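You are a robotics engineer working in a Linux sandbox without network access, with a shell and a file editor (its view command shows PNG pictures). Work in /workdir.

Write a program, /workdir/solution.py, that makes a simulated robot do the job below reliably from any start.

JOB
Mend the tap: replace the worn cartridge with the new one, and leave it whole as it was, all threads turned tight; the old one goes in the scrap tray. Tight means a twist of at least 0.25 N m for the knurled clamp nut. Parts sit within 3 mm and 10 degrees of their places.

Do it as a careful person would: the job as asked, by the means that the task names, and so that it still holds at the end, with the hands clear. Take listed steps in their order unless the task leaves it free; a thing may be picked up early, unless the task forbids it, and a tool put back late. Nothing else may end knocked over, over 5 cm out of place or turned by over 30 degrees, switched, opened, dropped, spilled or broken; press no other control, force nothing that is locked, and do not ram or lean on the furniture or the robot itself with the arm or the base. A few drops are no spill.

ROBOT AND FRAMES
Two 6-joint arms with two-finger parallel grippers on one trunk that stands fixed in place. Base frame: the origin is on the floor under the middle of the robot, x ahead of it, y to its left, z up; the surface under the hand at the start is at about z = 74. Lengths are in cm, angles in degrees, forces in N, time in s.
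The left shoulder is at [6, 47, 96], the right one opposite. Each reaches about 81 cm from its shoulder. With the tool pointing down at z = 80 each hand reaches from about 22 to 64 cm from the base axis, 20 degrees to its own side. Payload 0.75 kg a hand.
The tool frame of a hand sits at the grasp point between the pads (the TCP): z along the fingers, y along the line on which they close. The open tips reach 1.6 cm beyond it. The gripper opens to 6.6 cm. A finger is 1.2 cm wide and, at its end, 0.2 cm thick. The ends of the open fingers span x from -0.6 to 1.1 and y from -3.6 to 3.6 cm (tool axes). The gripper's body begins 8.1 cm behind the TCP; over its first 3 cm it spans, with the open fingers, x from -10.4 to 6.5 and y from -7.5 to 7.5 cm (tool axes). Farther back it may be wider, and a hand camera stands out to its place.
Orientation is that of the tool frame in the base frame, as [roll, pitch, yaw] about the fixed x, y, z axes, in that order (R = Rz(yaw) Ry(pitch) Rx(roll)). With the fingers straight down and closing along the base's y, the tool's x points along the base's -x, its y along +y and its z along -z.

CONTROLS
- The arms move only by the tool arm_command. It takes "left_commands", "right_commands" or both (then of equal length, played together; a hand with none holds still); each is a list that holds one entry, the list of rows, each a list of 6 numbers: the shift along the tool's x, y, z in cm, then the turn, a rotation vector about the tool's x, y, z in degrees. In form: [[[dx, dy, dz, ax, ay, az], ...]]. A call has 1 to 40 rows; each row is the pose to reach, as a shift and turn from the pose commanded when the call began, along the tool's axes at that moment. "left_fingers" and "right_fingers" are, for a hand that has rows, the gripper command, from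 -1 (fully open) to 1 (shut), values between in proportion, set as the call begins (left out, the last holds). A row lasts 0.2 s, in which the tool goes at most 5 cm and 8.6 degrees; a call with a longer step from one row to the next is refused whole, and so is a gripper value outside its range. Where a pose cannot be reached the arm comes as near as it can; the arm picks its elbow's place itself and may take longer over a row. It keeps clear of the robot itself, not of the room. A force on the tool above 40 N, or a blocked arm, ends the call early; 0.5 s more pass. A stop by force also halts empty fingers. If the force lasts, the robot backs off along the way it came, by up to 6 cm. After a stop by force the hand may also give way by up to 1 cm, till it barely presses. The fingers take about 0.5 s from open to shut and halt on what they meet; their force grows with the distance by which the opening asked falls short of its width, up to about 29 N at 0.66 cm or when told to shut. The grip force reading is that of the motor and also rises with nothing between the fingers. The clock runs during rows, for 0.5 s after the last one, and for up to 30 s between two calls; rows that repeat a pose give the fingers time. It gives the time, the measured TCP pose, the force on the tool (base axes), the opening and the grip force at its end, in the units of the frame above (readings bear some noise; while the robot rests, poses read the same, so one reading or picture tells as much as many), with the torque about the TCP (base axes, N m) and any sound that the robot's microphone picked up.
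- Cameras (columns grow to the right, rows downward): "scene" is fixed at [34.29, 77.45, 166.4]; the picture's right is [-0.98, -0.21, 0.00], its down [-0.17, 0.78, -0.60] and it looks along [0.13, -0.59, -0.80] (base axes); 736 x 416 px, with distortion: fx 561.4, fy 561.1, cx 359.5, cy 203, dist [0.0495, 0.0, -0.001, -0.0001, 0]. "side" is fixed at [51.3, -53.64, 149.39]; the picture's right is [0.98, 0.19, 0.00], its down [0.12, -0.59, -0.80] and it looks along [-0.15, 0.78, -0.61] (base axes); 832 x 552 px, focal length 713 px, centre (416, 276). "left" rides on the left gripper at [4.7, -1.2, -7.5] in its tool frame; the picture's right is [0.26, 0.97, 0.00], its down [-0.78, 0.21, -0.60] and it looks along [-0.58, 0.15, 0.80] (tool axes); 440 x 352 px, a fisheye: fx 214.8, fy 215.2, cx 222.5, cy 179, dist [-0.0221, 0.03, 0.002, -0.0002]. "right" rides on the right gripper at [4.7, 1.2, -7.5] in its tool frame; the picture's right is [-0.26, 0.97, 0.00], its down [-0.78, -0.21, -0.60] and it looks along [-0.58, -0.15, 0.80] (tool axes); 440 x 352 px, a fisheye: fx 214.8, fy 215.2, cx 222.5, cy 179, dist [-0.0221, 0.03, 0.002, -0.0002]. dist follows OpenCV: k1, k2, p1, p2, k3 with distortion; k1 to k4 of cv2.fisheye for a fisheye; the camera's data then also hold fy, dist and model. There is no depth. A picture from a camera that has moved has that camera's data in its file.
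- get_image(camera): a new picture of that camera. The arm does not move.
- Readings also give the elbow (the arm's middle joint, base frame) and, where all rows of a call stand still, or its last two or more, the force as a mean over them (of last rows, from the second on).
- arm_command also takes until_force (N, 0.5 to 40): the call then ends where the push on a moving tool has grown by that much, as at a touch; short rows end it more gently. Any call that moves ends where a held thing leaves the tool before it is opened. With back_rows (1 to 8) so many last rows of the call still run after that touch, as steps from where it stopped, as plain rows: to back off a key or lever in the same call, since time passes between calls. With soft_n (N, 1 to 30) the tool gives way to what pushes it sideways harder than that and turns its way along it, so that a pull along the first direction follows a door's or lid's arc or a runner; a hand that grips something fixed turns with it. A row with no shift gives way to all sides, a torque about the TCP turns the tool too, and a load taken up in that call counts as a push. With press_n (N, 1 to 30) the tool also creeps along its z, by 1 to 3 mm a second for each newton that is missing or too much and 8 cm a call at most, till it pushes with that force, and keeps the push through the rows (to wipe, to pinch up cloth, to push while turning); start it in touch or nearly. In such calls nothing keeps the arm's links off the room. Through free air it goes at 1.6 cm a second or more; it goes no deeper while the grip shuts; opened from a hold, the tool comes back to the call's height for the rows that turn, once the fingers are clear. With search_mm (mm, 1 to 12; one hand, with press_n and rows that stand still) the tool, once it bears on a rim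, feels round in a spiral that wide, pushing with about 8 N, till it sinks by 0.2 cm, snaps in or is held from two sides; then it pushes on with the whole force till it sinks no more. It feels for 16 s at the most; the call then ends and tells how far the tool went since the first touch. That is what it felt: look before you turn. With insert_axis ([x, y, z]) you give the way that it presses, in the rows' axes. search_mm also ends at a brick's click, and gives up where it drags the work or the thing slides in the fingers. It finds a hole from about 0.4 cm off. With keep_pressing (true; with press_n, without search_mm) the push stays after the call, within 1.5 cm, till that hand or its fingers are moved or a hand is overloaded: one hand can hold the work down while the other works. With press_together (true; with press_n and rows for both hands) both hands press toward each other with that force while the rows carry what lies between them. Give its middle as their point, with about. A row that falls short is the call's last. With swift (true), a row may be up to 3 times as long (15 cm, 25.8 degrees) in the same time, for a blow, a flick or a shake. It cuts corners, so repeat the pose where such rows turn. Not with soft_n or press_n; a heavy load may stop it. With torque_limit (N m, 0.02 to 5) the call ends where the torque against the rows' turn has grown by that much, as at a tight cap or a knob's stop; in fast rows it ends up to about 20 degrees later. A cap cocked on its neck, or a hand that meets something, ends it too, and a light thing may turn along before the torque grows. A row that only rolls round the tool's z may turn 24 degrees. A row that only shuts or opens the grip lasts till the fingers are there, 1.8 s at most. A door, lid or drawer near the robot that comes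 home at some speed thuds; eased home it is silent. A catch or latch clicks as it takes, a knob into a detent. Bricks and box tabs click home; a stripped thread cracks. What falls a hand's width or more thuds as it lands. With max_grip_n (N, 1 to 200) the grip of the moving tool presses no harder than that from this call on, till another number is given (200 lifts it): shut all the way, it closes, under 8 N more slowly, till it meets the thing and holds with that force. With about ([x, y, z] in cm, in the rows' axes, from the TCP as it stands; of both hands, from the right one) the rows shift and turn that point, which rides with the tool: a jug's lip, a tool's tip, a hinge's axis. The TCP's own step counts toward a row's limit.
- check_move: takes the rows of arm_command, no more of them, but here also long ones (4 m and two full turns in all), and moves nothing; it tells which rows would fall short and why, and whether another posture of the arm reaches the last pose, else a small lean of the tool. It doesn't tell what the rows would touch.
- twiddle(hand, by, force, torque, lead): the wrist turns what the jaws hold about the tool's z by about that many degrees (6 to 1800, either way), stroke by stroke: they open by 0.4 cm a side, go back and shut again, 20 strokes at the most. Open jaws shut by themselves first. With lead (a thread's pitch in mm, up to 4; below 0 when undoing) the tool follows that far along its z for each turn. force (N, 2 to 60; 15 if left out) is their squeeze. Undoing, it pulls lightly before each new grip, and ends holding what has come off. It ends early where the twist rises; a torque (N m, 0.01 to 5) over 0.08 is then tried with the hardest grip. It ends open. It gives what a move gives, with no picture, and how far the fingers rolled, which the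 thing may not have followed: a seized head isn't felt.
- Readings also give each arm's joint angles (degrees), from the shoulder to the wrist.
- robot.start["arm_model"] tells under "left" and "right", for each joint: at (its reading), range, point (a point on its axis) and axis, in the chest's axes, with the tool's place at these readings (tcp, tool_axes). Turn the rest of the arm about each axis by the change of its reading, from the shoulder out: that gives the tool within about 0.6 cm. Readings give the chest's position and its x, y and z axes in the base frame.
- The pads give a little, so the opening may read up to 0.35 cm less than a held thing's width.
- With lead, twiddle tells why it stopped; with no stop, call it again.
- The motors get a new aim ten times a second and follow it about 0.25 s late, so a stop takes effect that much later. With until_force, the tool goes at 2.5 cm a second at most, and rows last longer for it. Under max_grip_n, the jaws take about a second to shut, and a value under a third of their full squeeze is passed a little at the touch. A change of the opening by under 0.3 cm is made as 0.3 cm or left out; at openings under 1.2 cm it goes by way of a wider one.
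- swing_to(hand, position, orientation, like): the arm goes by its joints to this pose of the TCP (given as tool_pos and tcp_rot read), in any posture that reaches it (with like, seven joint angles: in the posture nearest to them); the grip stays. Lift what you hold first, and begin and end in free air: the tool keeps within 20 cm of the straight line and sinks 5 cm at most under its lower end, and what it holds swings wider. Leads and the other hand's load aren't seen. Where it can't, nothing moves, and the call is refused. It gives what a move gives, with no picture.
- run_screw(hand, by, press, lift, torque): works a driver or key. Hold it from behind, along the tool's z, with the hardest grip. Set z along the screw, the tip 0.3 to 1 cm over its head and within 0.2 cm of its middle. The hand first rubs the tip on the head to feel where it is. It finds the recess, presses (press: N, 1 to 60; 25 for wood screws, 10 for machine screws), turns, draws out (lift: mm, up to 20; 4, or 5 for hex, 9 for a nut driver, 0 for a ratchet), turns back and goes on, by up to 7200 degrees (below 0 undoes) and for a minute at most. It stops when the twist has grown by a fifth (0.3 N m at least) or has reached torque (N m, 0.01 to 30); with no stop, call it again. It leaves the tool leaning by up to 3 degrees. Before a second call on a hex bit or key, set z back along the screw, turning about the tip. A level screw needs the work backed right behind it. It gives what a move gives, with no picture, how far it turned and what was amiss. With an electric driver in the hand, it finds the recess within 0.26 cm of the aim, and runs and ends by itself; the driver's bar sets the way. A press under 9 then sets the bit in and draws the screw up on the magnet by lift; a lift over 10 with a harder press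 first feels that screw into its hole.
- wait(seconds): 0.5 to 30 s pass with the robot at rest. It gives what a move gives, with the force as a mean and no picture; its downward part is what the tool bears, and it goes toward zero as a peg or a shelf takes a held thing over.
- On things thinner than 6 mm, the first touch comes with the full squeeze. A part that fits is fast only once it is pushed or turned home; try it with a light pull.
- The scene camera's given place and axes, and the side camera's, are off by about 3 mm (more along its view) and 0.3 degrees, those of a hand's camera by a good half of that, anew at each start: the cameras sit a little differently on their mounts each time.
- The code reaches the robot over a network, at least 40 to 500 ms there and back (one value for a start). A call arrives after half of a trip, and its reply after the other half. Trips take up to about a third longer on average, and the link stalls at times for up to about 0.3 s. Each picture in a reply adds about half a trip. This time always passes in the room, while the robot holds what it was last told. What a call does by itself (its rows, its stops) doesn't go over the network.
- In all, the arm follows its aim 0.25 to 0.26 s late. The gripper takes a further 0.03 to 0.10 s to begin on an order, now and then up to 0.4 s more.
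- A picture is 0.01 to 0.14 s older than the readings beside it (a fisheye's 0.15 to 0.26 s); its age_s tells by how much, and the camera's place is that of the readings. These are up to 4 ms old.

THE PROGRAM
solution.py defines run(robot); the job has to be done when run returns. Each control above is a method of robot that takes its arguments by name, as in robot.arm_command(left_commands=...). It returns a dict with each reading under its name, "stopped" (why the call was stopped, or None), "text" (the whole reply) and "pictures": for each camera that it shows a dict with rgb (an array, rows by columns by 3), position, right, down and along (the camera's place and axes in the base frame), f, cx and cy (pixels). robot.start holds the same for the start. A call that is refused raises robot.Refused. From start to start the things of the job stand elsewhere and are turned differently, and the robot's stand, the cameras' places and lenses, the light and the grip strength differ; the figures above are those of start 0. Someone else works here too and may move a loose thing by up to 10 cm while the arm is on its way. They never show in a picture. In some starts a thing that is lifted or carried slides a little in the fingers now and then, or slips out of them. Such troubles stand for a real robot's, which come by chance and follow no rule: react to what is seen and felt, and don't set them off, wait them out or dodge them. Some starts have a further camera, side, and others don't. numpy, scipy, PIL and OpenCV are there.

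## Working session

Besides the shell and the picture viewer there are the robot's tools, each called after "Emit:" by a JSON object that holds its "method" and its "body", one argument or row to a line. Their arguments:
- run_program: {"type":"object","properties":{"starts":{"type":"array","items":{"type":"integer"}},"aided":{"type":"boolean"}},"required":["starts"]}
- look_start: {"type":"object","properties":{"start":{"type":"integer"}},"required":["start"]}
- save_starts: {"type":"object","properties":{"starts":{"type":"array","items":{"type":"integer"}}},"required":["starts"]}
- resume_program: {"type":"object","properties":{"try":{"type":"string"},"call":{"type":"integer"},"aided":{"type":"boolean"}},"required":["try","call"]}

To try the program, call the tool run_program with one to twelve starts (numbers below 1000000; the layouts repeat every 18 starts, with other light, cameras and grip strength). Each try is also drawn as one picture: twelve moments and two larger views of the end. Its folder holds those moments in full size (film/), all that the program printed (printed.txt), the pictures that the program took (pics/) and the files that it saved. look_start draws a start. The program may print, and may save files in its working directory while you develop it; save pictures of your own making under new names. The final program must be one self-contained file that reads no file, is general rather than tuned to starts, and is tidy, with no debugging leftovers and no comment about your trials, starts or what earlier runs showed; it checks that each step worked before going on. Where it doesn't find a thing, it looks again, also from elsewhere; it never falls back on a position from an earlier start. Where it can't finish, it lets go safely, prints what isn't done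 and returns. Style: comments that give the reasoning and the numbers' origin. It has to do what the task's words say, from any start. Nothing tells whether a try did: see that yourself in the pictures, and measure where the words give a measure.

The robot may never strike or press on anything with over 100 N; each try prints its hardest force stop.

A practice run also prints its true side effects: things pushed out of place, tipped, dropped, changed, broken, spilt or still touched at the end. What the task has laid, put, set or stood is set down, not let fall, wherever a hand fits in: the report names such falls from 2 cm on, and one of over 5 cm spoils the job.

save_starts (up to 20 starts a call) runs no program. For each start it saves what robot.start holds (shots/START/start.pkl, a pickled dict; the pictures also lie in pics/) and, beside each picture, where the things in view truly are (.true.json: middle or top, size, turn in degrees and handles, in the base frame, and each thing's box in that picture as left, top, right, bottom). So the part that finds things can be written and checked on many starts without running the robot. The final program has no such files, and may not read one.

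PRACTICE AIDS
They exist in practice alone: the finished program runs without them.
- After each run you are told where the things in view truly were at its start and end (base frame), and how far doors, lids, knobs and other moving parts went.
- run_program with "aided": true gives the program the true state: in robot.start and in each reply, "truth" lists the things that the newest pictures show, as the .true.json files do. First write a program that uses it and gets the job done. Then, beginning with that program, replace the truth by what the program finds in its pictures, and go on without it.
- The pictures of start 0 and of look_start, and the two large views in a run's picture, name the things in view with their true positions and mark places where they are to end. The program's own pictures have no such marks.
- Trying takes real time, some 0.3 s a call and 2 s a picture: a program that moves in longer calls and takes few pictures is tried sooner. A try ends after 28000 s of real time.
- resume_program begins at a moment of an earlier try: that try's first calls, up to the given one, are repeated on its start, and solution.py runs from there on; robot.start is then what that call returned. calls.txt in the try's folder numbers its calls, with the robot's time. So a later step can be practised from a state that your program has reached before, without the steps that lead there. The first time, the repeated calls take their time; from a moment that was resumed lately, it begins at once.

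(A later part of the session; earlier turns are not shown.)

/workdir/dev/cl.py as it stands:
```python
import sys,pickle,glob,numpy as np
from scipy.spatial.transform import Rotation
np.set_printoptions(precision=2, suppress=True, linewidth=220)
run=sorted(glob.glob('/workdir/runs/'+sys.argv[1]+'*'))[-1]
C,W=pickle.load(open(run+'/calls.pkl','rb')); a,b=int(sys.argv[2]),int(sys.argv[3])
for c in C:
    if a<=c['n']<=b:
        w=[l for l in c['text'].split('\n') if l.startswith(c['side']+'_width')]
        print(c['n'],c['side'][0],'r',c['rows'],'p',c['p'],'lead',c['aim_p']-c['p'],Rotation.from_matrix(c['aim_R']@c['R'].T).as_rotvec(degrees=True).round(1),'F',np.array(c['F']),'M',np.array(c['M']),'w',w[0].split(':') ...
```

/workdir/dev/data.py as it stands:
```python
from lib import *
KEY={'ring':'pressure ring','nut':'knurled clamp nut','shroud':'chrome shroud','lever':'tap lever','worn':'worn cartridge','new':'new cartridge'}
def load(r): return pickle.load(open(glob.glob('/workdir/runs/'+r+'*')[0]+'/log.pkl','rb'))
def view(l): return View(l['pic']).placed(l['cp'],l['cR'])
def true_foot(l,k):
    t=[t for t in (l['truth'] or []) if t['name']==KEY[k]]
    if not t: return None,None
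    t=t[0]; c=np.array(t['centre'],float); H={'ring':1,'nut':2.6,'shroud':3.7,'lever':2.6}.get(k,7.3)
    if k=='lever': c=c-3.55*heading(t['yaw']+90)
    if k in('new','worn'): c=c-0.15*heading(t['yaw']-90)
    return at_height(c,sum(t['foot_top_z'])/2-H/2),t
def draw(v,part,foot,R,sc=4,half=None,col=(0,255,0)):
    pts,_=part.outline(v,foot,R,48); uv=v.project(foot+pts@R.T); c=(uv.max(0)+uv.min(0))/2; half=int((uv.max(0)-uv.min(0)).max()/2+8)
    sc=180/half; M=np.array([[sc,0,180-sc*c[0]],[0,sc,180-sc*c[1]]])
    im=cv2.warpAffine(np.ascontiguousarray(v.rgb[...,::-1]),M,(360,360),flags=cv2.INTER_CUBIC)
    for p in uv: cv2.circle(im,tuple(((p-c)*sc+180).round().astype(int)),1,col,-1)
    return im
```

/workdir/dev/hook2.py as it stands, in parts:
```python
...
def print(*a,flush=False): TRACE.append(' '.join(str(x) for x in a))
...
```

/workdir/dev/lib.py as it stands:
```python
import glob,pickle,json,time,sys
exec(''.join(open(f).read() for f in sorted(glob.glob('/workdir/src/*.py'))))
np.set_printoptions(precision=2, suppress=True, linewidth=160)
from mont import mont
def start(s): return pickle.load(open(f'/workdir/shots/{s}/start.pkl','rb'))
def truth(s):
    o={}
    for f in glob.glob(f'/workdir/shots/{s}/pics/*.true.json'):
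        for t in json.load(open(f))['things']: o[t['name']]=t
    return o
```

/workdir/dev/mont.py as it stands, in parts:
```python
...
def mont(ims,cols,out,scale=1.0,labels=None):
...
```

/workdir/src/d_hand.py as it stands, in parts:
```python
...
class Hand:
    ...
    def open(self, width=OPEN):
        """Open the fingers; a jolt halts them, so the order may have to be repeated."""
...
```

Emit:
{"method": "run_program", "body": {
  "starts": [20,30,32,36,37,39,40,41,42,43,44,45],
  "aided": true
}}

```text
start 20: the program ran to its end; ended at 776 s after 367 calls; force stops 0; side effects: none; picture: runs/028_start20/film.png
truly, at the start (base frame, cm): new cartridge middle [37.0, 0.7, 77.6], turned 47.0 degrees; chrome shroud middle [49.0, 25.0, 87.0], turned -90.0 degrees; tap lever middle [52.6, 25.0, 90.2], turned -90.0 degrees; mixer scrap top [47.9, -2.5, 74.4], turned 76.0 degrees; scrap tray middle [47.9, -2.5, 75.2], turned 76.0 degrees
truly, at the end (base frame, cm): new cartridge middle [48.9, 25.0, 86.9], turned -90.0 degrees; chrome shroud middle [49.0, 25.0, 87.0], turned -93.0 degrees; tap lever middle [52.5, 24.9, 90.2], turned -91.0 degrees; worn cartridge middle [48.6, -2.8, 78.0], turned 158.0 degrees; mixer scrap top [47.9, -2.5, 74.4], turned 76.0 degrees
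The tap is mended, and the worn cartridge is in the scrap tray.

start 30: the program ran to its end; ended at 775 s after 375 calls; force stops 0; side effects: none; picture: runs/028_start30/film.png
truly, at the start (base frame, cm): new cartridge middle [35.8, -1.0, 77.6], turned 3.0 degrees; chrome shroud middle [49.0, 25.0, 87.0], turned -90.0 degrees; tap lever middle [52.6, 25.0, 90.2], turned -90.0 degrees; mixer scrap top [53.5, 7.1, 74.4], turned -39.0 degrees; scrap tray middle [53.5, 7.1, 75.2], turned -39.0 degrees
truly, at the end (base frame, cm): new cartridge middle [48.9, 25.0, 86.9], turned -89.0 degrees; chrome shroud middle [49.0, 25.0, 87.0], turned -91.0 degrees; tap lever middle [52.6, 25.0, 90.2], turned -90.0 degrees; worn cartridge middle [53.9, 7.2, 78.0], turned 171.0 degrees; mixer scrap top [53.5, 7.1, 74.4], turned -39.0 degrees
The tap is mended, and the worn cartridge is in the scrap tray.

start 32: the program ran to its end; ended at 750 s after 384 calls; force stops 0; side effects: none; picture: runs/028_start32/film.png
truly, at the start (base frame, cm): new cartridge middle [42.0, 5.2, 77.6], turned 106.0 degrees; chrome shroud middle [49.0, 20.0, 87.0], turned -90.0 degrees; tap lever middle [52.6, 20.0, 90.2], turned -90.0 degrees; mixer scrap top [56.3, 1.4, 74.4], turned -34.0 degrees; scrap tray middle [56.3, 1.4, 75.2], turned -34.0 degrees
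truly, at the end (base frame, cm): new cartridge middle [48.9, 20.0, 86.9], turned -89.0 degrees; chrome shroud middle [49.0, 20.0, 87.0], turned -90.0 degrees; tap lever middle [52.6, 20.0, 90.2], turned -90.0 degrees; worn cartridge middle [57.4, 1.0, 78.0], turned 170.0 degrees; mixer scrap top [56.3, 1.4, 74.4], turned -34.0 degrees
the new cartridge was not gripped; trying again
The tap is mended, and the worn cartridge is in the scrap tray.

start 36: the program ran to its end; ended at 868 s after 417 calls; force stops 0; side effects: none; picture: runs/028_start36/film.png
truly, at the start (base frame, cm): new cartridge middle [35.6, -4.1, 77.6], turned 40.0 degrees; chrome shroud middle [49.0, 25.0, 87.0], turned -90.0 degrees; tap lever middle [52.6, 25.0, 90.2], turned -90.0 degrees; mixer scrap top [37.2, 12.4, 74.4], turned -74.0 degrees; scrap tray middle [37.2, 12.4, 75.2], turned -74.0 degrees
truly, at the end (base frame, cm): new cartridge middle [48.9, 25.0, 86.9], turned -89.0 degrees; chrome shroud middle [49.0, 25.0, 87.0], turned -93.0 degrees; tap lever middle [52.5, 24.8, 90.2], turned -92.0 degrees; worn cartridge middle [37.3, 12.6, 78.0], turned 163.0 degrees; mixer scrap top [37.2, 12.4, 74.4], turned -74.0 degrees
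the clamp nut did not find its way in; trying again
The tap is mended, and the worn cartridge is in the scrap tray.

start 37: the program ran to its end; ended at 743 s after 375 calls; force stops 0; side effects: none; picture: runs/028_start37/film.png
truly, at the start (base frame, cm): new cartridge middle [45.5, 9.1, 77.6], turned -112.0 degrees; chrome shroud middle [54.0, 20.0, 87.0], turned -90.0 degrees; tap lever middle [57.6, 20.0, 90.2], turned -90.0 degrees; mixer scrap top [46.9, -8.2, 74.4], turned -70.0 degrees; scrap tray middle [46.9, -8.2, 75.2], turned -70.0 degrees
truly, at the end (base frame, cm): new cartridge middle [53.9, 20.0, 86.9], turned -89.0 degrees; chrome shroud middle [54.0, 20.0, 87.0], turned -90.0 degrees; tap lever middle [57.6, 20.0, 90.2], turned -90.0 degrees; worn cartridge middle [47.2, -7.9, 78.0], turned 136.0 degrees; mixer scrap top [46.9, -8.2, 74.4], turned -70.0 degrees
The tap is mended, and the worn cartridge is in the scrap tray.

start 39: the program ran to its end; ended at 526 s after 255 calls; force stops 0; side effects: none; picture: runs/028_start39/film.png
truly, at the start (base frame, cm): new cartridge middle [60.7, 5.8, 77.6], turned 14.0 degrees; chrome shroud middle [49.0, 20.0, 87.0], turned -90.0 degrees; tap lever middle [52.6, 20.0, 90.2], turned -90.0 degrees; mixer scrap top [41.4, -5.4, 74.4], turned -24.0 degrees; scrap tray middle [41.4, -5.4, 75.2], turned -24.0 degrees
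truly, at the end (base frame, cm): new cartridge middle [25.9, 2.2, 75.6], turned -13.0 degrees; pressure ring middle [50.5, 47.9, 74.5], turned -150.0 degrees; knurled clamp nut middle [34.0, 29.8, 75.3], turned -98.0 degrees; chrome shroud middle [40.6, 47.9, 75.9], turned -147.0 degrees; tap lever middle [43.8, 37.7, 75.3], turned -92.0 degrees; worn cartridge middle [41.6, -5.9, 78.0], turned 155.0 degrees; mixer scrap top [41.4, -5.4, 74.4], turned -24.0 degrees
the new cartridge slipped; trying again
Stopped: the new cartridge was not found.  Not done: fitting the new cartridge, fitting the pressure ring, fit

start 40: the program ran to its end; ended at 770 s after 395 calls; force stops 1, the hardest at 40 N; side effects: none; picture: runs/028_start40/film.png
truly, at the start (base frame, cm): new cartridge middle [39.7, -3.1, 77.6], turned 104.0 degrees; chrome shroud middle [49.0, 15.0, 87.0], turned -90.0 degrees; tap lever middle [52.6, 15.0, 90.2], turned -90.0 degrees; mixer scrap top [52.0, -6.2, 74.4], turned 140.0 degrees; scrap tray middle [52.0, -6.2, 75.2], turned 140.0 degrees
truly, at the end (base frame, cm): new cartridge middle [48.9, 15.0, 86.9], turned -89.0 degrees; chrome shroud middle [49.0, 15.0, 87.0], turned -89.0 degrees; tap lever middle [52.6, 15.0, 90.2], turned -90.0 degrees; worn cartridge middle [52.5, -5.7, 78.0], turned 141.0 degrees; mixer scrap top [52.0, -6.2, 74.4], turned 140.0 degrees
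The tap is mended, and the worn cartridge is in the scrap tray.

start 41: the program ran to its end; ended at 763 s after 407 calls; force stops 0; side effects: none; picture: runs/028_start41/film.png
truly, at the start (base frame, cm): new cartridge middle [58.1, -3.1, 77.6], turned 28.0 degrees; chrome shroud middle [49.0, 15.0, 87.0], turned -90.0 degrees; tap lever middle [52.6, 15.0, 90.2], turned -90.0 degrees; mixer scrap top [52.5, -20.4, 74.4], turned -103.0 degrees; scrap tray middle [52.5, -20.4, 75.2], turned -103.0 degrees
truly, at the end (base frame, cm): new cartridge middle [48.9, 15.0, 86.9], turned -91.0 degrees; chrome shroud middle [49.0, 15.0, 87.0], turned -89.0 degrees; tap lever middle [52.6, 15.0, 90.2], turned -89.0 degrees; worn cartridge middle [52.7, -19.9, 78.0], turned 130.0 degrees; mixer scrap top [52.5, -20.4, 74.4], turned -103.0 degrees
The tap is mended, and the worn cartridge is in the scrap tray.

start 42: the program ran to its end; ended at 821 s after 422 calls; force stops 0; side effects: none; picture: runs/028_start42/film.png
truly, at the start (base frame, cm): new cartridge middle [54.3, 4.8, 77.6], turned -84.0 degrees; chrome shroud middle [49.0, 25.0, 87.0], turned -90.0 degrees; tap lever middle [52.6, 25.0, 90.2], turned -90.0 degrees; mixer scrap top [45.3, -6.5, 74.4], turned -152.0 degrees; scrap tray middle [45.3, -6.5, 75.2], turned -152.0 degrees
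truly, at the end (base frame, cm): new cartridge middle [48.9, 25.0, 86.9], turned -87.0 degrees; chrome shroud middle [49.0, 25.0, 87.0], turned -94.0 degrees; tap lever middle [52.6, 25.0, 90.2], turned -90.0 degrees; worn cartridge middle [45.6, -6.5, 78.0], turned 135.0 degrees; mixer scrap top [45.3, -6.5, 74.4], turned -152.0 degrees
the new cartridge slipped; trying again
The tap is mended, and the worn cartridge is in the scrap tray.

start 43: the program ran to its end; ended at 867 s after 409 calls; force stops 0; side effects: none; picture: runs/028_start43/film.png
truly, at the start (base frame, cm): new cartridge middle [47.9, -4.9, 77.6], turned -100.0 degrees; chrome shroud middle [49.0, 15.0, 87.0], turned -90.0 degrees; tap lever middle [52.6, 15.0, 90.2], turned -90.0 degrees; mixer scrap top [51.0, -17.6, 74.4], turned -101.0 degrees; scrap tray middle [51.0, -17.6, 75.2], turned -101.0 degrees
truly, at the end (base frame, cm): new cartridge middle [48.9, 15.0, 86.9], turned -91.0 degrees; chrome shroud middle [49.0, 15.0, 87.0], turned -88.0 degrees; tap lever middle [52.6, 15.0, 90.2], turned -90.0 degrees; worn cartridge middle [51.0, -17.4, 78.0], turned 133.0 degrees; mixer scrap top [51.0, -17.6, 74.4], turned -101.0 degrees
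The tap is mended, and the worn cartridge is in the scrap tray.

start 44: the program ran to its end; ended at 808 s after 396 calls; force stops 0; side effects: none; picture: runs/028_start44/film.png
truly, at the start (base frame, cm): new cartridge middle [35.1, -2.9, 77.6], turned -114.0 degrees; chrome shroud middle [49.0, 15.0, 87.0], turned -90.0 degrees; tap lever middle [52.6, 15.0, 90.2], turned -90.0 degrees; mixer scrap top [63.5, -9.2, 74.4], turned -120.0 degrees
truly, at the end (base frame, cm): new cartridge middle [48.9, 15.0, 86.9], turned -90.0 degrees; chrome shroud middle [49.0, 15.0, 87.0], turned -89.0 degrees; tap lever middle [52.6, 15.0, 90.2], turned -90.0 degrees; worn cartridge middle [64.2, -8.7, 78.0], turned 134.0 degrees; mixer scrap top [63.5, -9.2, 74.4], turned -120.0 degrees
The tap is mended, and the worn cartridge is in the scrap tray.

start 45: the program ran to its end; ended at 752 s after 401 calls; force stops 0; side effects: none; picture: runs/028_start45/film.png
truly, at the start (base frame, cm): new cartridge middle [46.9, -19.4, 77.6], turned -151.0 degrees; chrome shroud middle [49.0, 15.0, 87.0], turned -90.0 degrees; tap lever middle [52.6, 15.0, 90.2], turned -90.0 degrees; mixer scrap top [49.6, -5.9, 74.4], turned 120.0 degrees; scrap tray middle [49.6, -5.9, 75.2], turned 120.0 degrees; leaflet middle [73.8, 13.3, 87.3], turned -102.0 degrees
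truly, at the end (base frame, cm): new cartridge middle [48.9, 15.0, 86.9], turned -90.0 degrees; chrome shroud middle [49.0, 15.0, 87.0], turned -90.0 degrees; tap lever middle [52.5, 15.0, 90.2], turned -91.0 degrees; worn cartridge middle [50.2, -5.2, 78.0], turned 144.0 degrees; mixer scrap top [49.6, -5.9, 74.4], turned 120.0 degrees
The tap is mended, and the worn cartridge is in the scrap tray.
```

```bash
cd /workdir/dev; cp -r ../src src_v4; python3 rs.py 028 | cut -c1-125 | grep -v "tighten\|^> screw_on\|^> leave" | head -120
```

```text
===== 028_start20
> put_on pressure ring n 229 t 486 wall 
    press 7  {'search_mm': 4} 19s d [-0.1   0.05 -0.48] F [ 5.6 -1.1  2.5] foot [48.72 26.11 86.54] w 3.67
===== 028_start30
===== 028_start32
> set_down worn cartridge n 167 t 336 wa
    tray None T [56.3, 1.4] y-34 t0 z74.0
> read_lug n 179 t 367 wall 517
    grip left 0 calls 8 w 3.3 j6 -54 held None F [-3.7  5.5  0.7]
the new cartridge was not gripped; trying again
> put_on pressure ring n 243 t 471 wall 
    press 7  {'search_mm': 4} 20s d [ 0.02 -0.14 -1.88] F [-6.2  5.4  9.8] foot [48.56 19.78 86.37] w 3.7
===== 028_start36
> put_on pressure ring n 229 t 481 wall 
    press 7  {'search_mm': 4} 5s d [ 0.04  0.11 -2.33] F [ 2.2 -1.4  5.2] foot [50.23 25.65 86.39] w 3.67
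> put_on clamp nut n 260 t 538 wall 763
    press 7  {'search_mm': 4} 9s d [-0.45  0.16 -1.02] F [-1.6  1.9 -0.9] foot [50.03 25.52 86.58] w 4.85
the clamp nut did not find its way in; trying again
> put_on lever n 396 t 810 wall 1209
    press 7  {'search_mm': 4} 20s d [-0.1   0.12 -1.46] F [ 7.3 -5.2  8.2] foot [50.06 25.66 88.91] w 4.06
===== 028_start37
> survey n 0 t 0 wall 0
    tray None T [46.9, -8.2] y-70 t0 z74.0
> put_on shroud n 324 t 644 wall 919
    press 7  {'search_mm': 4} 11s d [-0.2   0.09 -2.93] F [-1.8  0.9  5.5] foot [53.72 20.91 85.  ] w 5.47
===== 028_start39
> put_on new cartridge n 222 t 415 wall 
   STOP 223 stopped in row 10 (left hand): the held thing left the tool
the new cartridge slipped; trying again
> read_lug n 225 t 421 wall 598
    fit 33 new cart q 0.00 [37.13  6.65 74.  ] d [-0.1   0.71  0.  ] tilt 0.1 yaw -92.3 T [25.9, 2.2] y-13 t90 z73.1
    fit 33 new cart q 0.00 [40.34 -4.31 74.02] d [  3.11 -10.25   0.02] tilt 0.6 yaw -92.3 T [25.9, 2.2] y-13 t90 z73.1
> seek new cartridge n 229 t 427 wall 60
    fit 34 new cart q 0.00 [41.31 -6.35 74.03] d [ 1.66 -9.11  0.03] tilt 0.8 yaw -92.3 T [25.9, 2.2] y-13 t90 z73.1
    fit 35 new cart q 0.49 [25.46  2.1  74.  ] d [-4.43 -0.31 -0.  ] tilt 0.5 yaw -92.3 T [25.9, 2.2] y-13 t90 z73.1
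    fit 36 new cart q 0.00 [41.31 -6.03 74.01] d [ 1.58 -1.09  0.01] tilt 0.4 yaw -92.3 T [25.9, 2.2] y-13 t90 z73.1
    fit 37 new cart q 0.00 [50.04 19.01 74.01] d [9.79 1.69 0.01] tilt 0.3 yaw -92.3 T [25.9, 2.2] y-13 t90 z73.1
    fit 38 new cart q 0.00 [47.51 11.06 73.99] d [-1.9   5.29 -0.01] tilt 0.1 yaw -92.3 T [25.9, 2.2] y-13 t90 z73.1
    fit 39 new cart q 0.49 [25.15 -0.76 74.  ] d [-4.82  3.82 -0.  ] tilt 0.8 yaw -92.3 T [25.9, 2.2] y-13 t90 z73.1
    fit 40 new cart q 0.00 [24.52 13.13 74.  ] d [-6.   -3.71  0.  ] tilt 0.2 yaw -92.3 T [25.9, 2.2] y-13 t90 z73.1
    fit 41 new cart q 0.00 [41.16 -5.92 74.01] d [-9.36  0.96  0.01] tilt 0.7 yaw -92.3 T [25.9, 2.2] y-13 t90 z73.1
    fit 42 new cart q 0.00 [50.47 17.68 74.  ] d [-2.15 -0.14  0.  ] tilt 0.1 yaw -92.3 T [25.9, 2.2] y-13 t90 z73.1
Stopped: the new cartridge was not found.  Not done: fitting the new cartridge, fitting the pressure ring, fitting the clamp 
===== 028_start40
> put_on pressure ring n 255 t 512 wall 
    press 7  {'search_mm': 4} 6s d [-0.12  0.01 -2.16] F [ 4.7 -2.7  4.6] foot [48.84 15.27 86.41] w 3.72
> put_on lever n 378 t 736 wall 1082
   STOP 390 stopped in row 10 (left hand): the force on the tool passed its limit at 40 N (the readings are from after the st
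===== 028_start41
> put_on clamp nut n 284 t 536 wall 740
    press 7  {'search_mm': 4} 9s d [-0.09  0.26 -1.56] F [ 4.9 -3.4  5.7] foot [48.78 15.89 85.87] w 4.93
> put_on shroud n 350 t 657 wall 929
    press 7  {'search_mm': 4} 15s d [-0.12  0.02 -1.47] F [ 1.1 -0.3  3.2] foot [48.83 15.71 86.39] w 5.52
> put_on lever n 385 t 722 wall 1058
    press 7  {'search_mm': 4} 6s d [-0.08  0.15 -1.47] F [ 3.6 -2.3  7.4] foot [48.88 15.72 88.91] w 4.09
===== 028_start42
> read_notch n 180 t 377 wall 541
    mark 179.6 clarity 6.2
> stand_aside new cartridge n 199 t 416 
   STOP 200 stopped in row 6 (left hand): the held thing left the tool
the new cartridge slipped; trying again
> pick_up new cartridge n 202 t 421 wall
    fit 29 new cart q 0.00 [51.93  3.36 73.99] d [-1.85 -1.37 -0.01] tilt 0.3 yaw -0.0 T [51.2, 3.4] y-119 t0 z74.0
> put_on new cartridge n 244 t 489 wall 
    press 7  {'search_mm': 4} 12s d [-0.26  0.38 -1.76] F [ 1.8 -1.6  3.6] foot [49.14 24.68 84.69] w 2.07
> put_on pressure ring n 279 t 558 wall 
    press 7  {'search_mm': 4} 6s d [ 0.04  0.01 -2.14] F [-1.2  1.3  5. ] foot [49.13 24.55 86.36] w 3.71
===== 028_start43
> survey n 0 t 0 wall 0
    tray None T [51.0, -17.6] y-101 t0 z74.0
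> read_notch n 180 t 401 wall 548
    mark -179.2 clarity 5.6
===== 028_start44
> survey n 0 t 0 wall 0
    tray None T [63.5, -9.2] y-120 t0 z74.0
> put_on pressure ring n 255 t 536 wall 
    press 7  {'search_mm': 4} 7s d [-0.11 -0.04 -2.22] F [ 3.7 -3.3  5.1] foot [50.25 14.18 86.2 ] w 3.72
===== 028_start45
> read_notch n 182 t 349 wall 514
    mark -178.6 clarity 7.6
> put_on pressure ring n 262 t 503 wall 
    press 7  {'search_mm': 4} 20s d [ 0.03  0.22 -2.09] F [13.7 -9.8  6.7] foot [49.31 15.09 86.56] w 3.72
```

```bash
cd /workdir/dev && python3 rs.py 028 | grep tighten | tr '\n' ' '; echo; grep -B12 -A4 "slipped" ../runs/028_start39/trace.txt | cut -c1-150; python3 - <<'E'
from data import *
import os
for r in sorted(glob.glob('/workdir/runs/02[678]*')):
    C=pickle.load(open(r+'/calls.pkl','rb'))[0]
    for i,c in enumerate(C):
        if 'left the tool' in str(c['stopped']):
            j=i
            while C[j]['k'].get(c['side']+'_fingers')!=1: j-=1
            print(os.path.basename(r),c['n'],c['side'],'grasp at',C[j]['p'].round(1),'path',[k['p'].round(1).tolist() for k in C[j+1:i+1]],c['stopped'][:20],c['rows'],[l for l in c['text'].split('\n') if 'sound' in l or 'thud' in l or 'heard' in l])
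E
```

```text
    tighten 9 -0.9:0.52     tighten 5 -0.2:0.57     tighten 4 -0.6:0.53     tighten 2 -0.4:0.53 
    press 3   5s d [ 0.07 -0.12 -2.3 ] F [-0.4  2.6  5.6] | anchored d [-0.02  0.01  0.01] F [ 2.2 -2.2  2.4] foot [38.27  5.87 74.27] w 2.06
    press 3   5s d [ 0.14 -0.19  0.  ] F [ 0.8 -0.6  5.8] | anchored d [-0.03  0.02  0.01] F [ 0.  -1.   0.7] foot [38.43  5.63 74.28] w 2.06
    fit 29 new cart q 0.77 [37.95  5.13 74.  ] d [-0.48 -0.5  -0.  ] tilt 0.2 yaw -15.2 T [38.3, 5.1] y-2 t0 z74.0
> pick_up new cartridge n 204 t 388 wall 558
> read_lug n 204 t 388 wall 558
    fit 30 new cart q 0.77 [37.92  5.17 73.99] d [-0.03  0.05 -0.01] tilt 0.7 yaw -15.2 T [38.3, 5.1] y-2 t0 z74.0
    mark -92.3 clarity 27.0
    fit 31 new cart q 0.61 [37.88  5.18 74.  ] d [-0.04  0.   -0.  ] tilt 0.2 yaw -92.3 T [38.3, 5.1] y-2 t0 z74.0
    fit 32 new cart q 0.68 [37.85  5.27 74.01] d [-0.03  0.09  0.01] tilt 0.6 yaw -92.3 T [38.3, 5.1] y-2 t0 z74.0
    grip left 0 calls 8 w 2.06 j6 -164 held [ 0.5  -0.02  5.14] F [-2.2  1.8  2.4]
> put_on new cartridge n 222 t 415 wall 591
   STOP 223 stopped in row 10 (left hand): the held thing left the tool
the new cartridge slipped; trying again
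> recover new cartridge n 223 t 418 wall 595
> pick_up new cartridge n 225 t 421 wall 598
> read_lug n 225 t 421 wall 598
    fit 33 new cart q 0.00 [37.13  6.65 74.  ] d [-0.1   0.71  0.  ] tilt 0.1 yaw -92.3 T [25.9, 2.2] y-13 t90 z73.1
026_start21 312 left grasp at [33.6 31.5 76.3] path [[33.0, 31.8, 80.4], [32.7, 31.8, 90.2]] stopped in row 7 (le 12 []
027_start28 200 right grasp at [55.  -6.  79.1] path [[54.7, -6.3, 81.8], [54.8, -6.2, 84.2]] stopped in row 3 (ri 3 []
027_start35 295 left grasp at [33.9 41.4 76.3] path [[33.7, 41.5, 80.8]] stopped in row 5 (le 5 []
028_start39 223 left grasp at [37.8  5.6 79.4] path [[37.5, 6.0, 82.5], [37.4, 6.1, 96.3]] stopped in row 10 (l 10 ['heard: thud']
028_start42 200 left grasp at [54.1  4.9 79.3] path [[53.7, 5.2, 82.0], [53.8, 5.1, 84.2], [53.8, 5.2, 92.5]] stopped in row 6 (le 9 []
```

```bash
cd /workdir/dev && python3 - <<'E'
from data import *
m=start(0)['arm_model']['left']
for k,v in m.items():
    if isinstance(v,list) and isinstance(v[0],dict):
        for j in v: print(j)
L=load('028_start39'); ims=[]
for i in (33,34,35,39):
    v=view(L[i]); ims.append(np.ascontiguousarray(v.rgb[...,::-1])); print(i,L[i]['score'],v.p)
mont(ims,2,'/workdir/v/a.png',1.6)
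print([t for t in L[35]['truth'] if t['name']=='new cartridge'])
E
for k in "take_off pressure" "pick_up pressure" "take_off shroud" "take_off worn" "read_lug" "pick_up clamp" "pick_up shroud"; do echo -n "$k: "; for r in ../runs/028*; do grep -A6 "> $k" $r/trace.txt | grep "grip left 0.*held \[" | head -1 | sed 's/.*held \[//; s/\].*//' | awk '{printf "%s/%s ", $1,$3}'; done; echo; done; python3 cl.py 028_start32 184 192 | cut -c1-130
```

```text
33 0.9693946641673674 [36.73  5.98 92.77]
34 0.9649775262858646 [ 33.56   9.07 103.63]
35 0.9556148499708884 [ 25.09   9.72 103.7 ]
39 0.9541506311777095 [ 24.76 -12.19 103.8 ]
[{'name': 'new cartridge', 'centre': [25.9, 2.2, 75.6], 'size': [3.5, 3.8, 7.3], 'yaw': -13.0, 'tilt': 90, 'foot_top_z': [73.1, 78.2]}]
take_off pressure: 0.26/1.85 0.38/1.89 0.23/1.82 0.25/1.84 0.33/1.76 0.32/2.04 0.21/1.63 0.41/1.62 0.2/1.94 0.32/1.81 0.28/1.6 0.31/1.85 
pick_up pressure: 0.17/1.62 0.06/1.77 0.2/1.68 0.27/1.75 0.15/1.7 0.03/1.7 0.21/1.76 0.25/1.91 -0.09/1.84 0.11/1.63 0.27/1.69 
take_off shroud: 0.22/2.41 0.23/2.39 0.23/2.34 0.13/2.25 0.24/2.23 0.31/2.37 0.23/2.41 0.37/2.47 0.3/2.3 0.29/2.26 0.21/2.29 0.3/2.32 
take_off worn: 0.24/5.29 0.32/5.26 0.14/5.09 0.31/4.94 0.08/5.24 0.21/5.18 0.25/5.23 0.34/5. 0.42/4.88 0.17/4.93 0.18/5.17 0.23/5.36 
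read_lug: 0.35/5.15 0.34/5.29 0.43/5.18 0.19/5.04 0.5/5.14 0.31/5.32 0.17/5.33 0.3/5.16 0.34/5.03 0.36/5.19 0.3/5.15 
pick_up clamp: 0.32/2.06 0.15/2.18 0.35/2.22 0.02/2.14 0.28/2.12 0.35/2.2 0.26/2.01 0.2/2.12 0.38/2.19 0.1/1.91 0.2/2.14 
pick_up shroud: 0.24/2.37 0.07/2.41 0.58/2.48 0.15/2.4 0.28/2.43 0.17/2.38 0.32/2.48 0.46/2.55 0.24/2.42 0.16/2.38 0.35/2.46 
184 l r 10 p [44.23  8.37 95.67] lead [ 0.22 -0.18  2.64] [-2.1 -2.  -0.1] F [ 1.7 -1.  -2.5] M [-0.14 -0.06 -0.02] w  6.6  
185 l r 9 p [44.34  8.25 96.7 ] lead [ 0.11 -0.06  1.61] [-1.5 -1.5  0.1] F [-4.   3.6 -3.3] M [-0.09 -0.07  0.01] w  6.6  
186 l r 4 p [41.69  5.33 96.5 ] lead [ 0.2  -0.19  0.83] [-1.  -0.9  0.1] F [-6.9  7.8 -3.2] M [-0.14 -0.08  0.01] w  6.6  
187 l r 8 p [41.98  5.04 86.41] lead [ 0.08 -0.11  0.24] [-0.6 -0.4  0.1] F [ 0.8 -0.4  1.4] M [ 0.07  0.05 -0.01] w  6.6  
189 l r 3 p [41.8   5.27 83.85] lead [ 0.23 -0.22  0.43] [-0.3 -0.4  0.2] F [ 1.8 -1.3  1.9] M [ 0.12  0.06 -0.01] w  6.6  
190 l r 2 p [41.86  5.25 82.05] lead [ 0.31 -0.32  0.71] [-0.5 -0.6 -0.1] F [-1.3  1.   1.5] M [-0.03  0.07  0.  ] w  6.6  
191 l r 2 p [41.89  5.32 80.94] lead [ 0.36 -0.48  0.9 ] [-1.1 -0.9 -0.3] F [-2.4  5.   1.4] M [0.07 0.13 0.04] w  6.6  
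192 l r 2 p [42.09  5.03 80.16] lead [ 0.21 -0.36  0.88] [-0.8 -0.5 -0.2] F [ 1.7 -3.7  0.6] M [0.13 0.01 0.  ] w  6.6  
```

View /workdir/v/a.png

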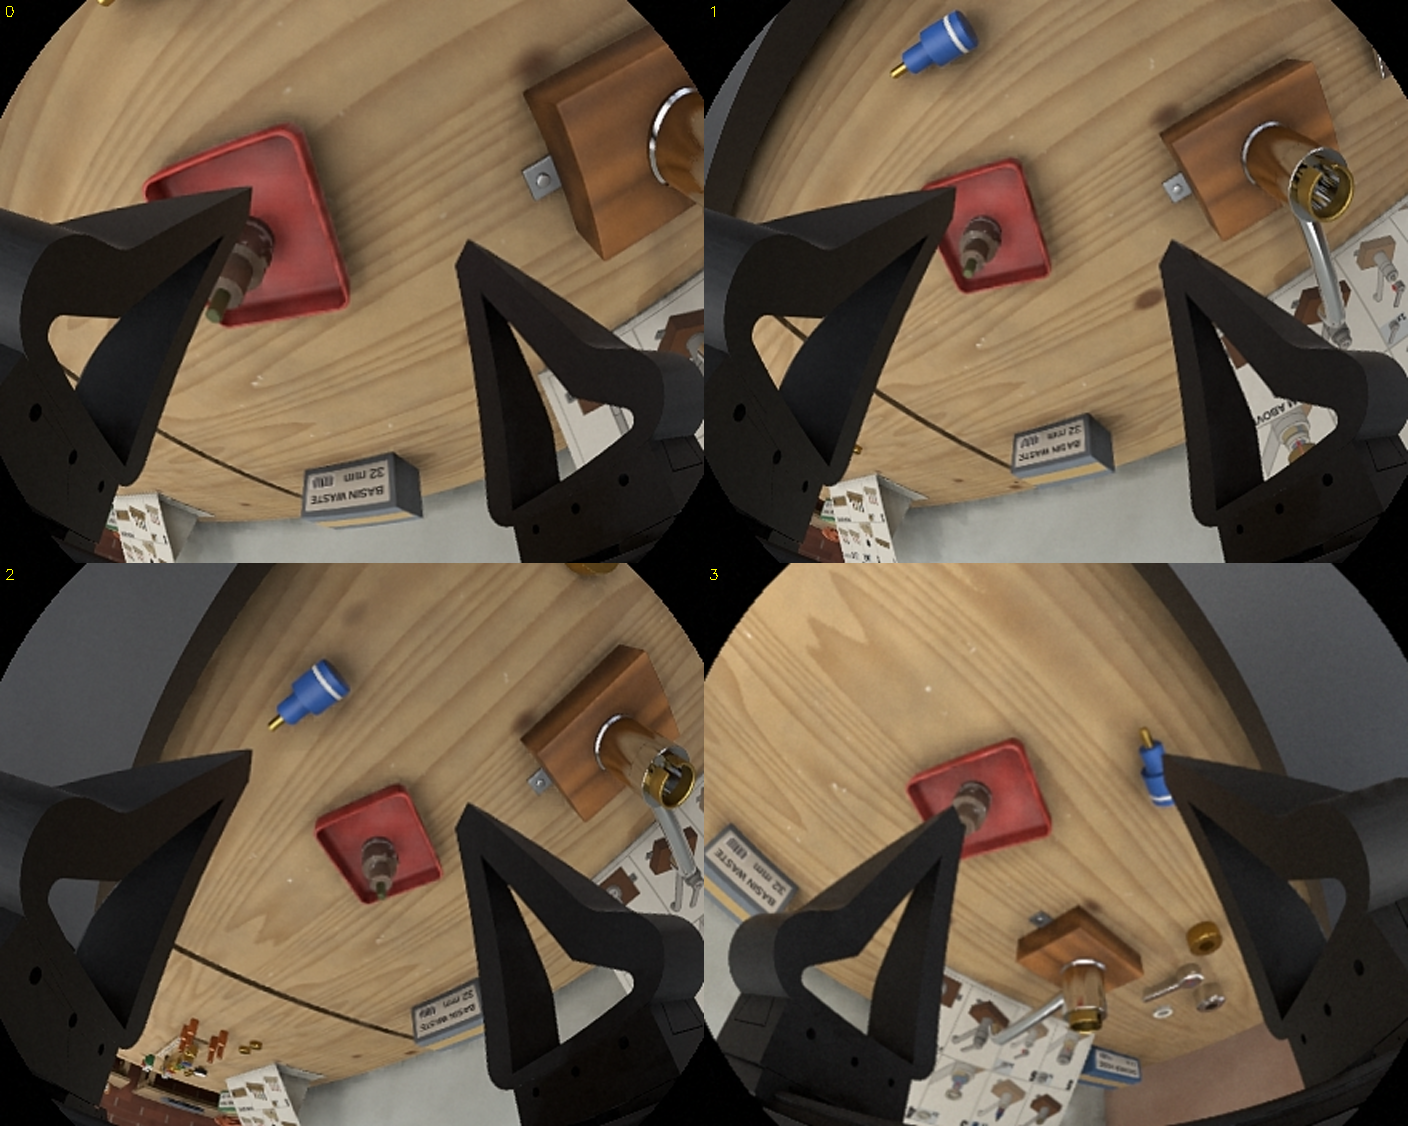

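```bash
cd /workdir/dev && python3 - <<'E'
from data import *
m=start(0)['arm_model']['left']
print(json.dumps(m)[:1200])
E
python3 cl.py 028_start32 192 196 | cut -c1-130; grep -n -B3 -A1 "not gripped" ../runs/028_start32/trace.txt | cut -c1-140; sed -n '220,226p' ../runs/028_start39/calls.txt | cut -c1-150
```

```text
{"at": [37.19, -5.4, 0.01, 79.44, -0.06, 106.81, 37.05], "range": [[-175.0, 175.0], [-104.0, 70.0], [0.0, 0.0], [2.0, 178.0], [-175.0, 175.0], [-105.0, 126.0], [-175.0, 175.0]], "point": [[6.0, 47.0, -4.81], [6.0, 47.0, 0.0], [6.0, 47.0, 0.0], [8.47, 45.12, 30.43], [23.79, 33.5, 35.93], [31.45, 27.69, 38.67], [31.34, 27.79, 28.2]], "axis": [[0.0, 0.0, -1.0], [0.6044, 0.7967, 0.0], [0.0, 0.0, 0.0], [0.6044, 0.7967, 0.0], [-0.766, 0.5811, -0.2749], [0.6042, 0.7968, 0.0011], [0.0112, -0.0099, 0.9999]], "slides": [false, false, false, false, false, false, false], "tcp": [31.24, 27.89, 18.7], "tool_axes": [[-0.9999, 0.0012, 0.0104], [0.0013, 1.0, 0.0099], [-0.0104, 0.0099, -0.9999]]}
192 l r 2 p [42.09  5.03 80.16] lead [ 0.21 -0.36  0.88] [-0.8 -0.5 -0.2] F [ 1.7 -3.7  0.6] M [0.13 0.01 0.  ] w  6.6  
193 l r 2 p [41.96  5.07 79.73] lead [ 0.19 -0.27  0.51] [-0.4 -0.3 -0. ] F [ 1.2 -2.1  1.5] M [ 0.12  0.04 -0.03] w  6.6  
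194 l r 2 p [41.77  5.27 78.75] lead [ 0.36 -0.39  1.03] [-1.  -0.8  0. ] F [-6.7  6.4  0.5] M [-0.13 -0.08  0.01] w  6.6  
196 l r 2 p [41.77  5.26 78.78] lead [ 0.36 -0.38  1.  ] [-0.9 -0.9  0. ] F [-3.7  5.5  0.7] M [-0.06 -0.12  0.02] w  3.3 {'max_gr
79-    fit 27 new cart q 0.75 [41.58  4.99 74.  ] d [-0.01 -0.07 -0.  ] tilt 0.1 yaw 16.4 T [42.0, 5.2] y106 t0 z74.0
80-    fit 28 new cart q 0.68 [41.59  5.   74.04] d [0.01 0.01 0.04] tilt 1.0 yaw 16.4 T [42.0, 5.2] y106 t0 z74.0
81-    grip left 0 calls 8 w 3.3 j6 -54 held None F [-3.7  5.5  0.7]
82:the new cartridge was not gripped; trying again
83-> recover new cartridge n 196 t 396 wall 547
220 411.8 s get_image
221 413.6 s arm_command
222 415.2 s arm_command
223 417.6 s arm_command
224 419.1 s arm_command
225 420.7 s arm_command
226 423.1 s arm_command
```

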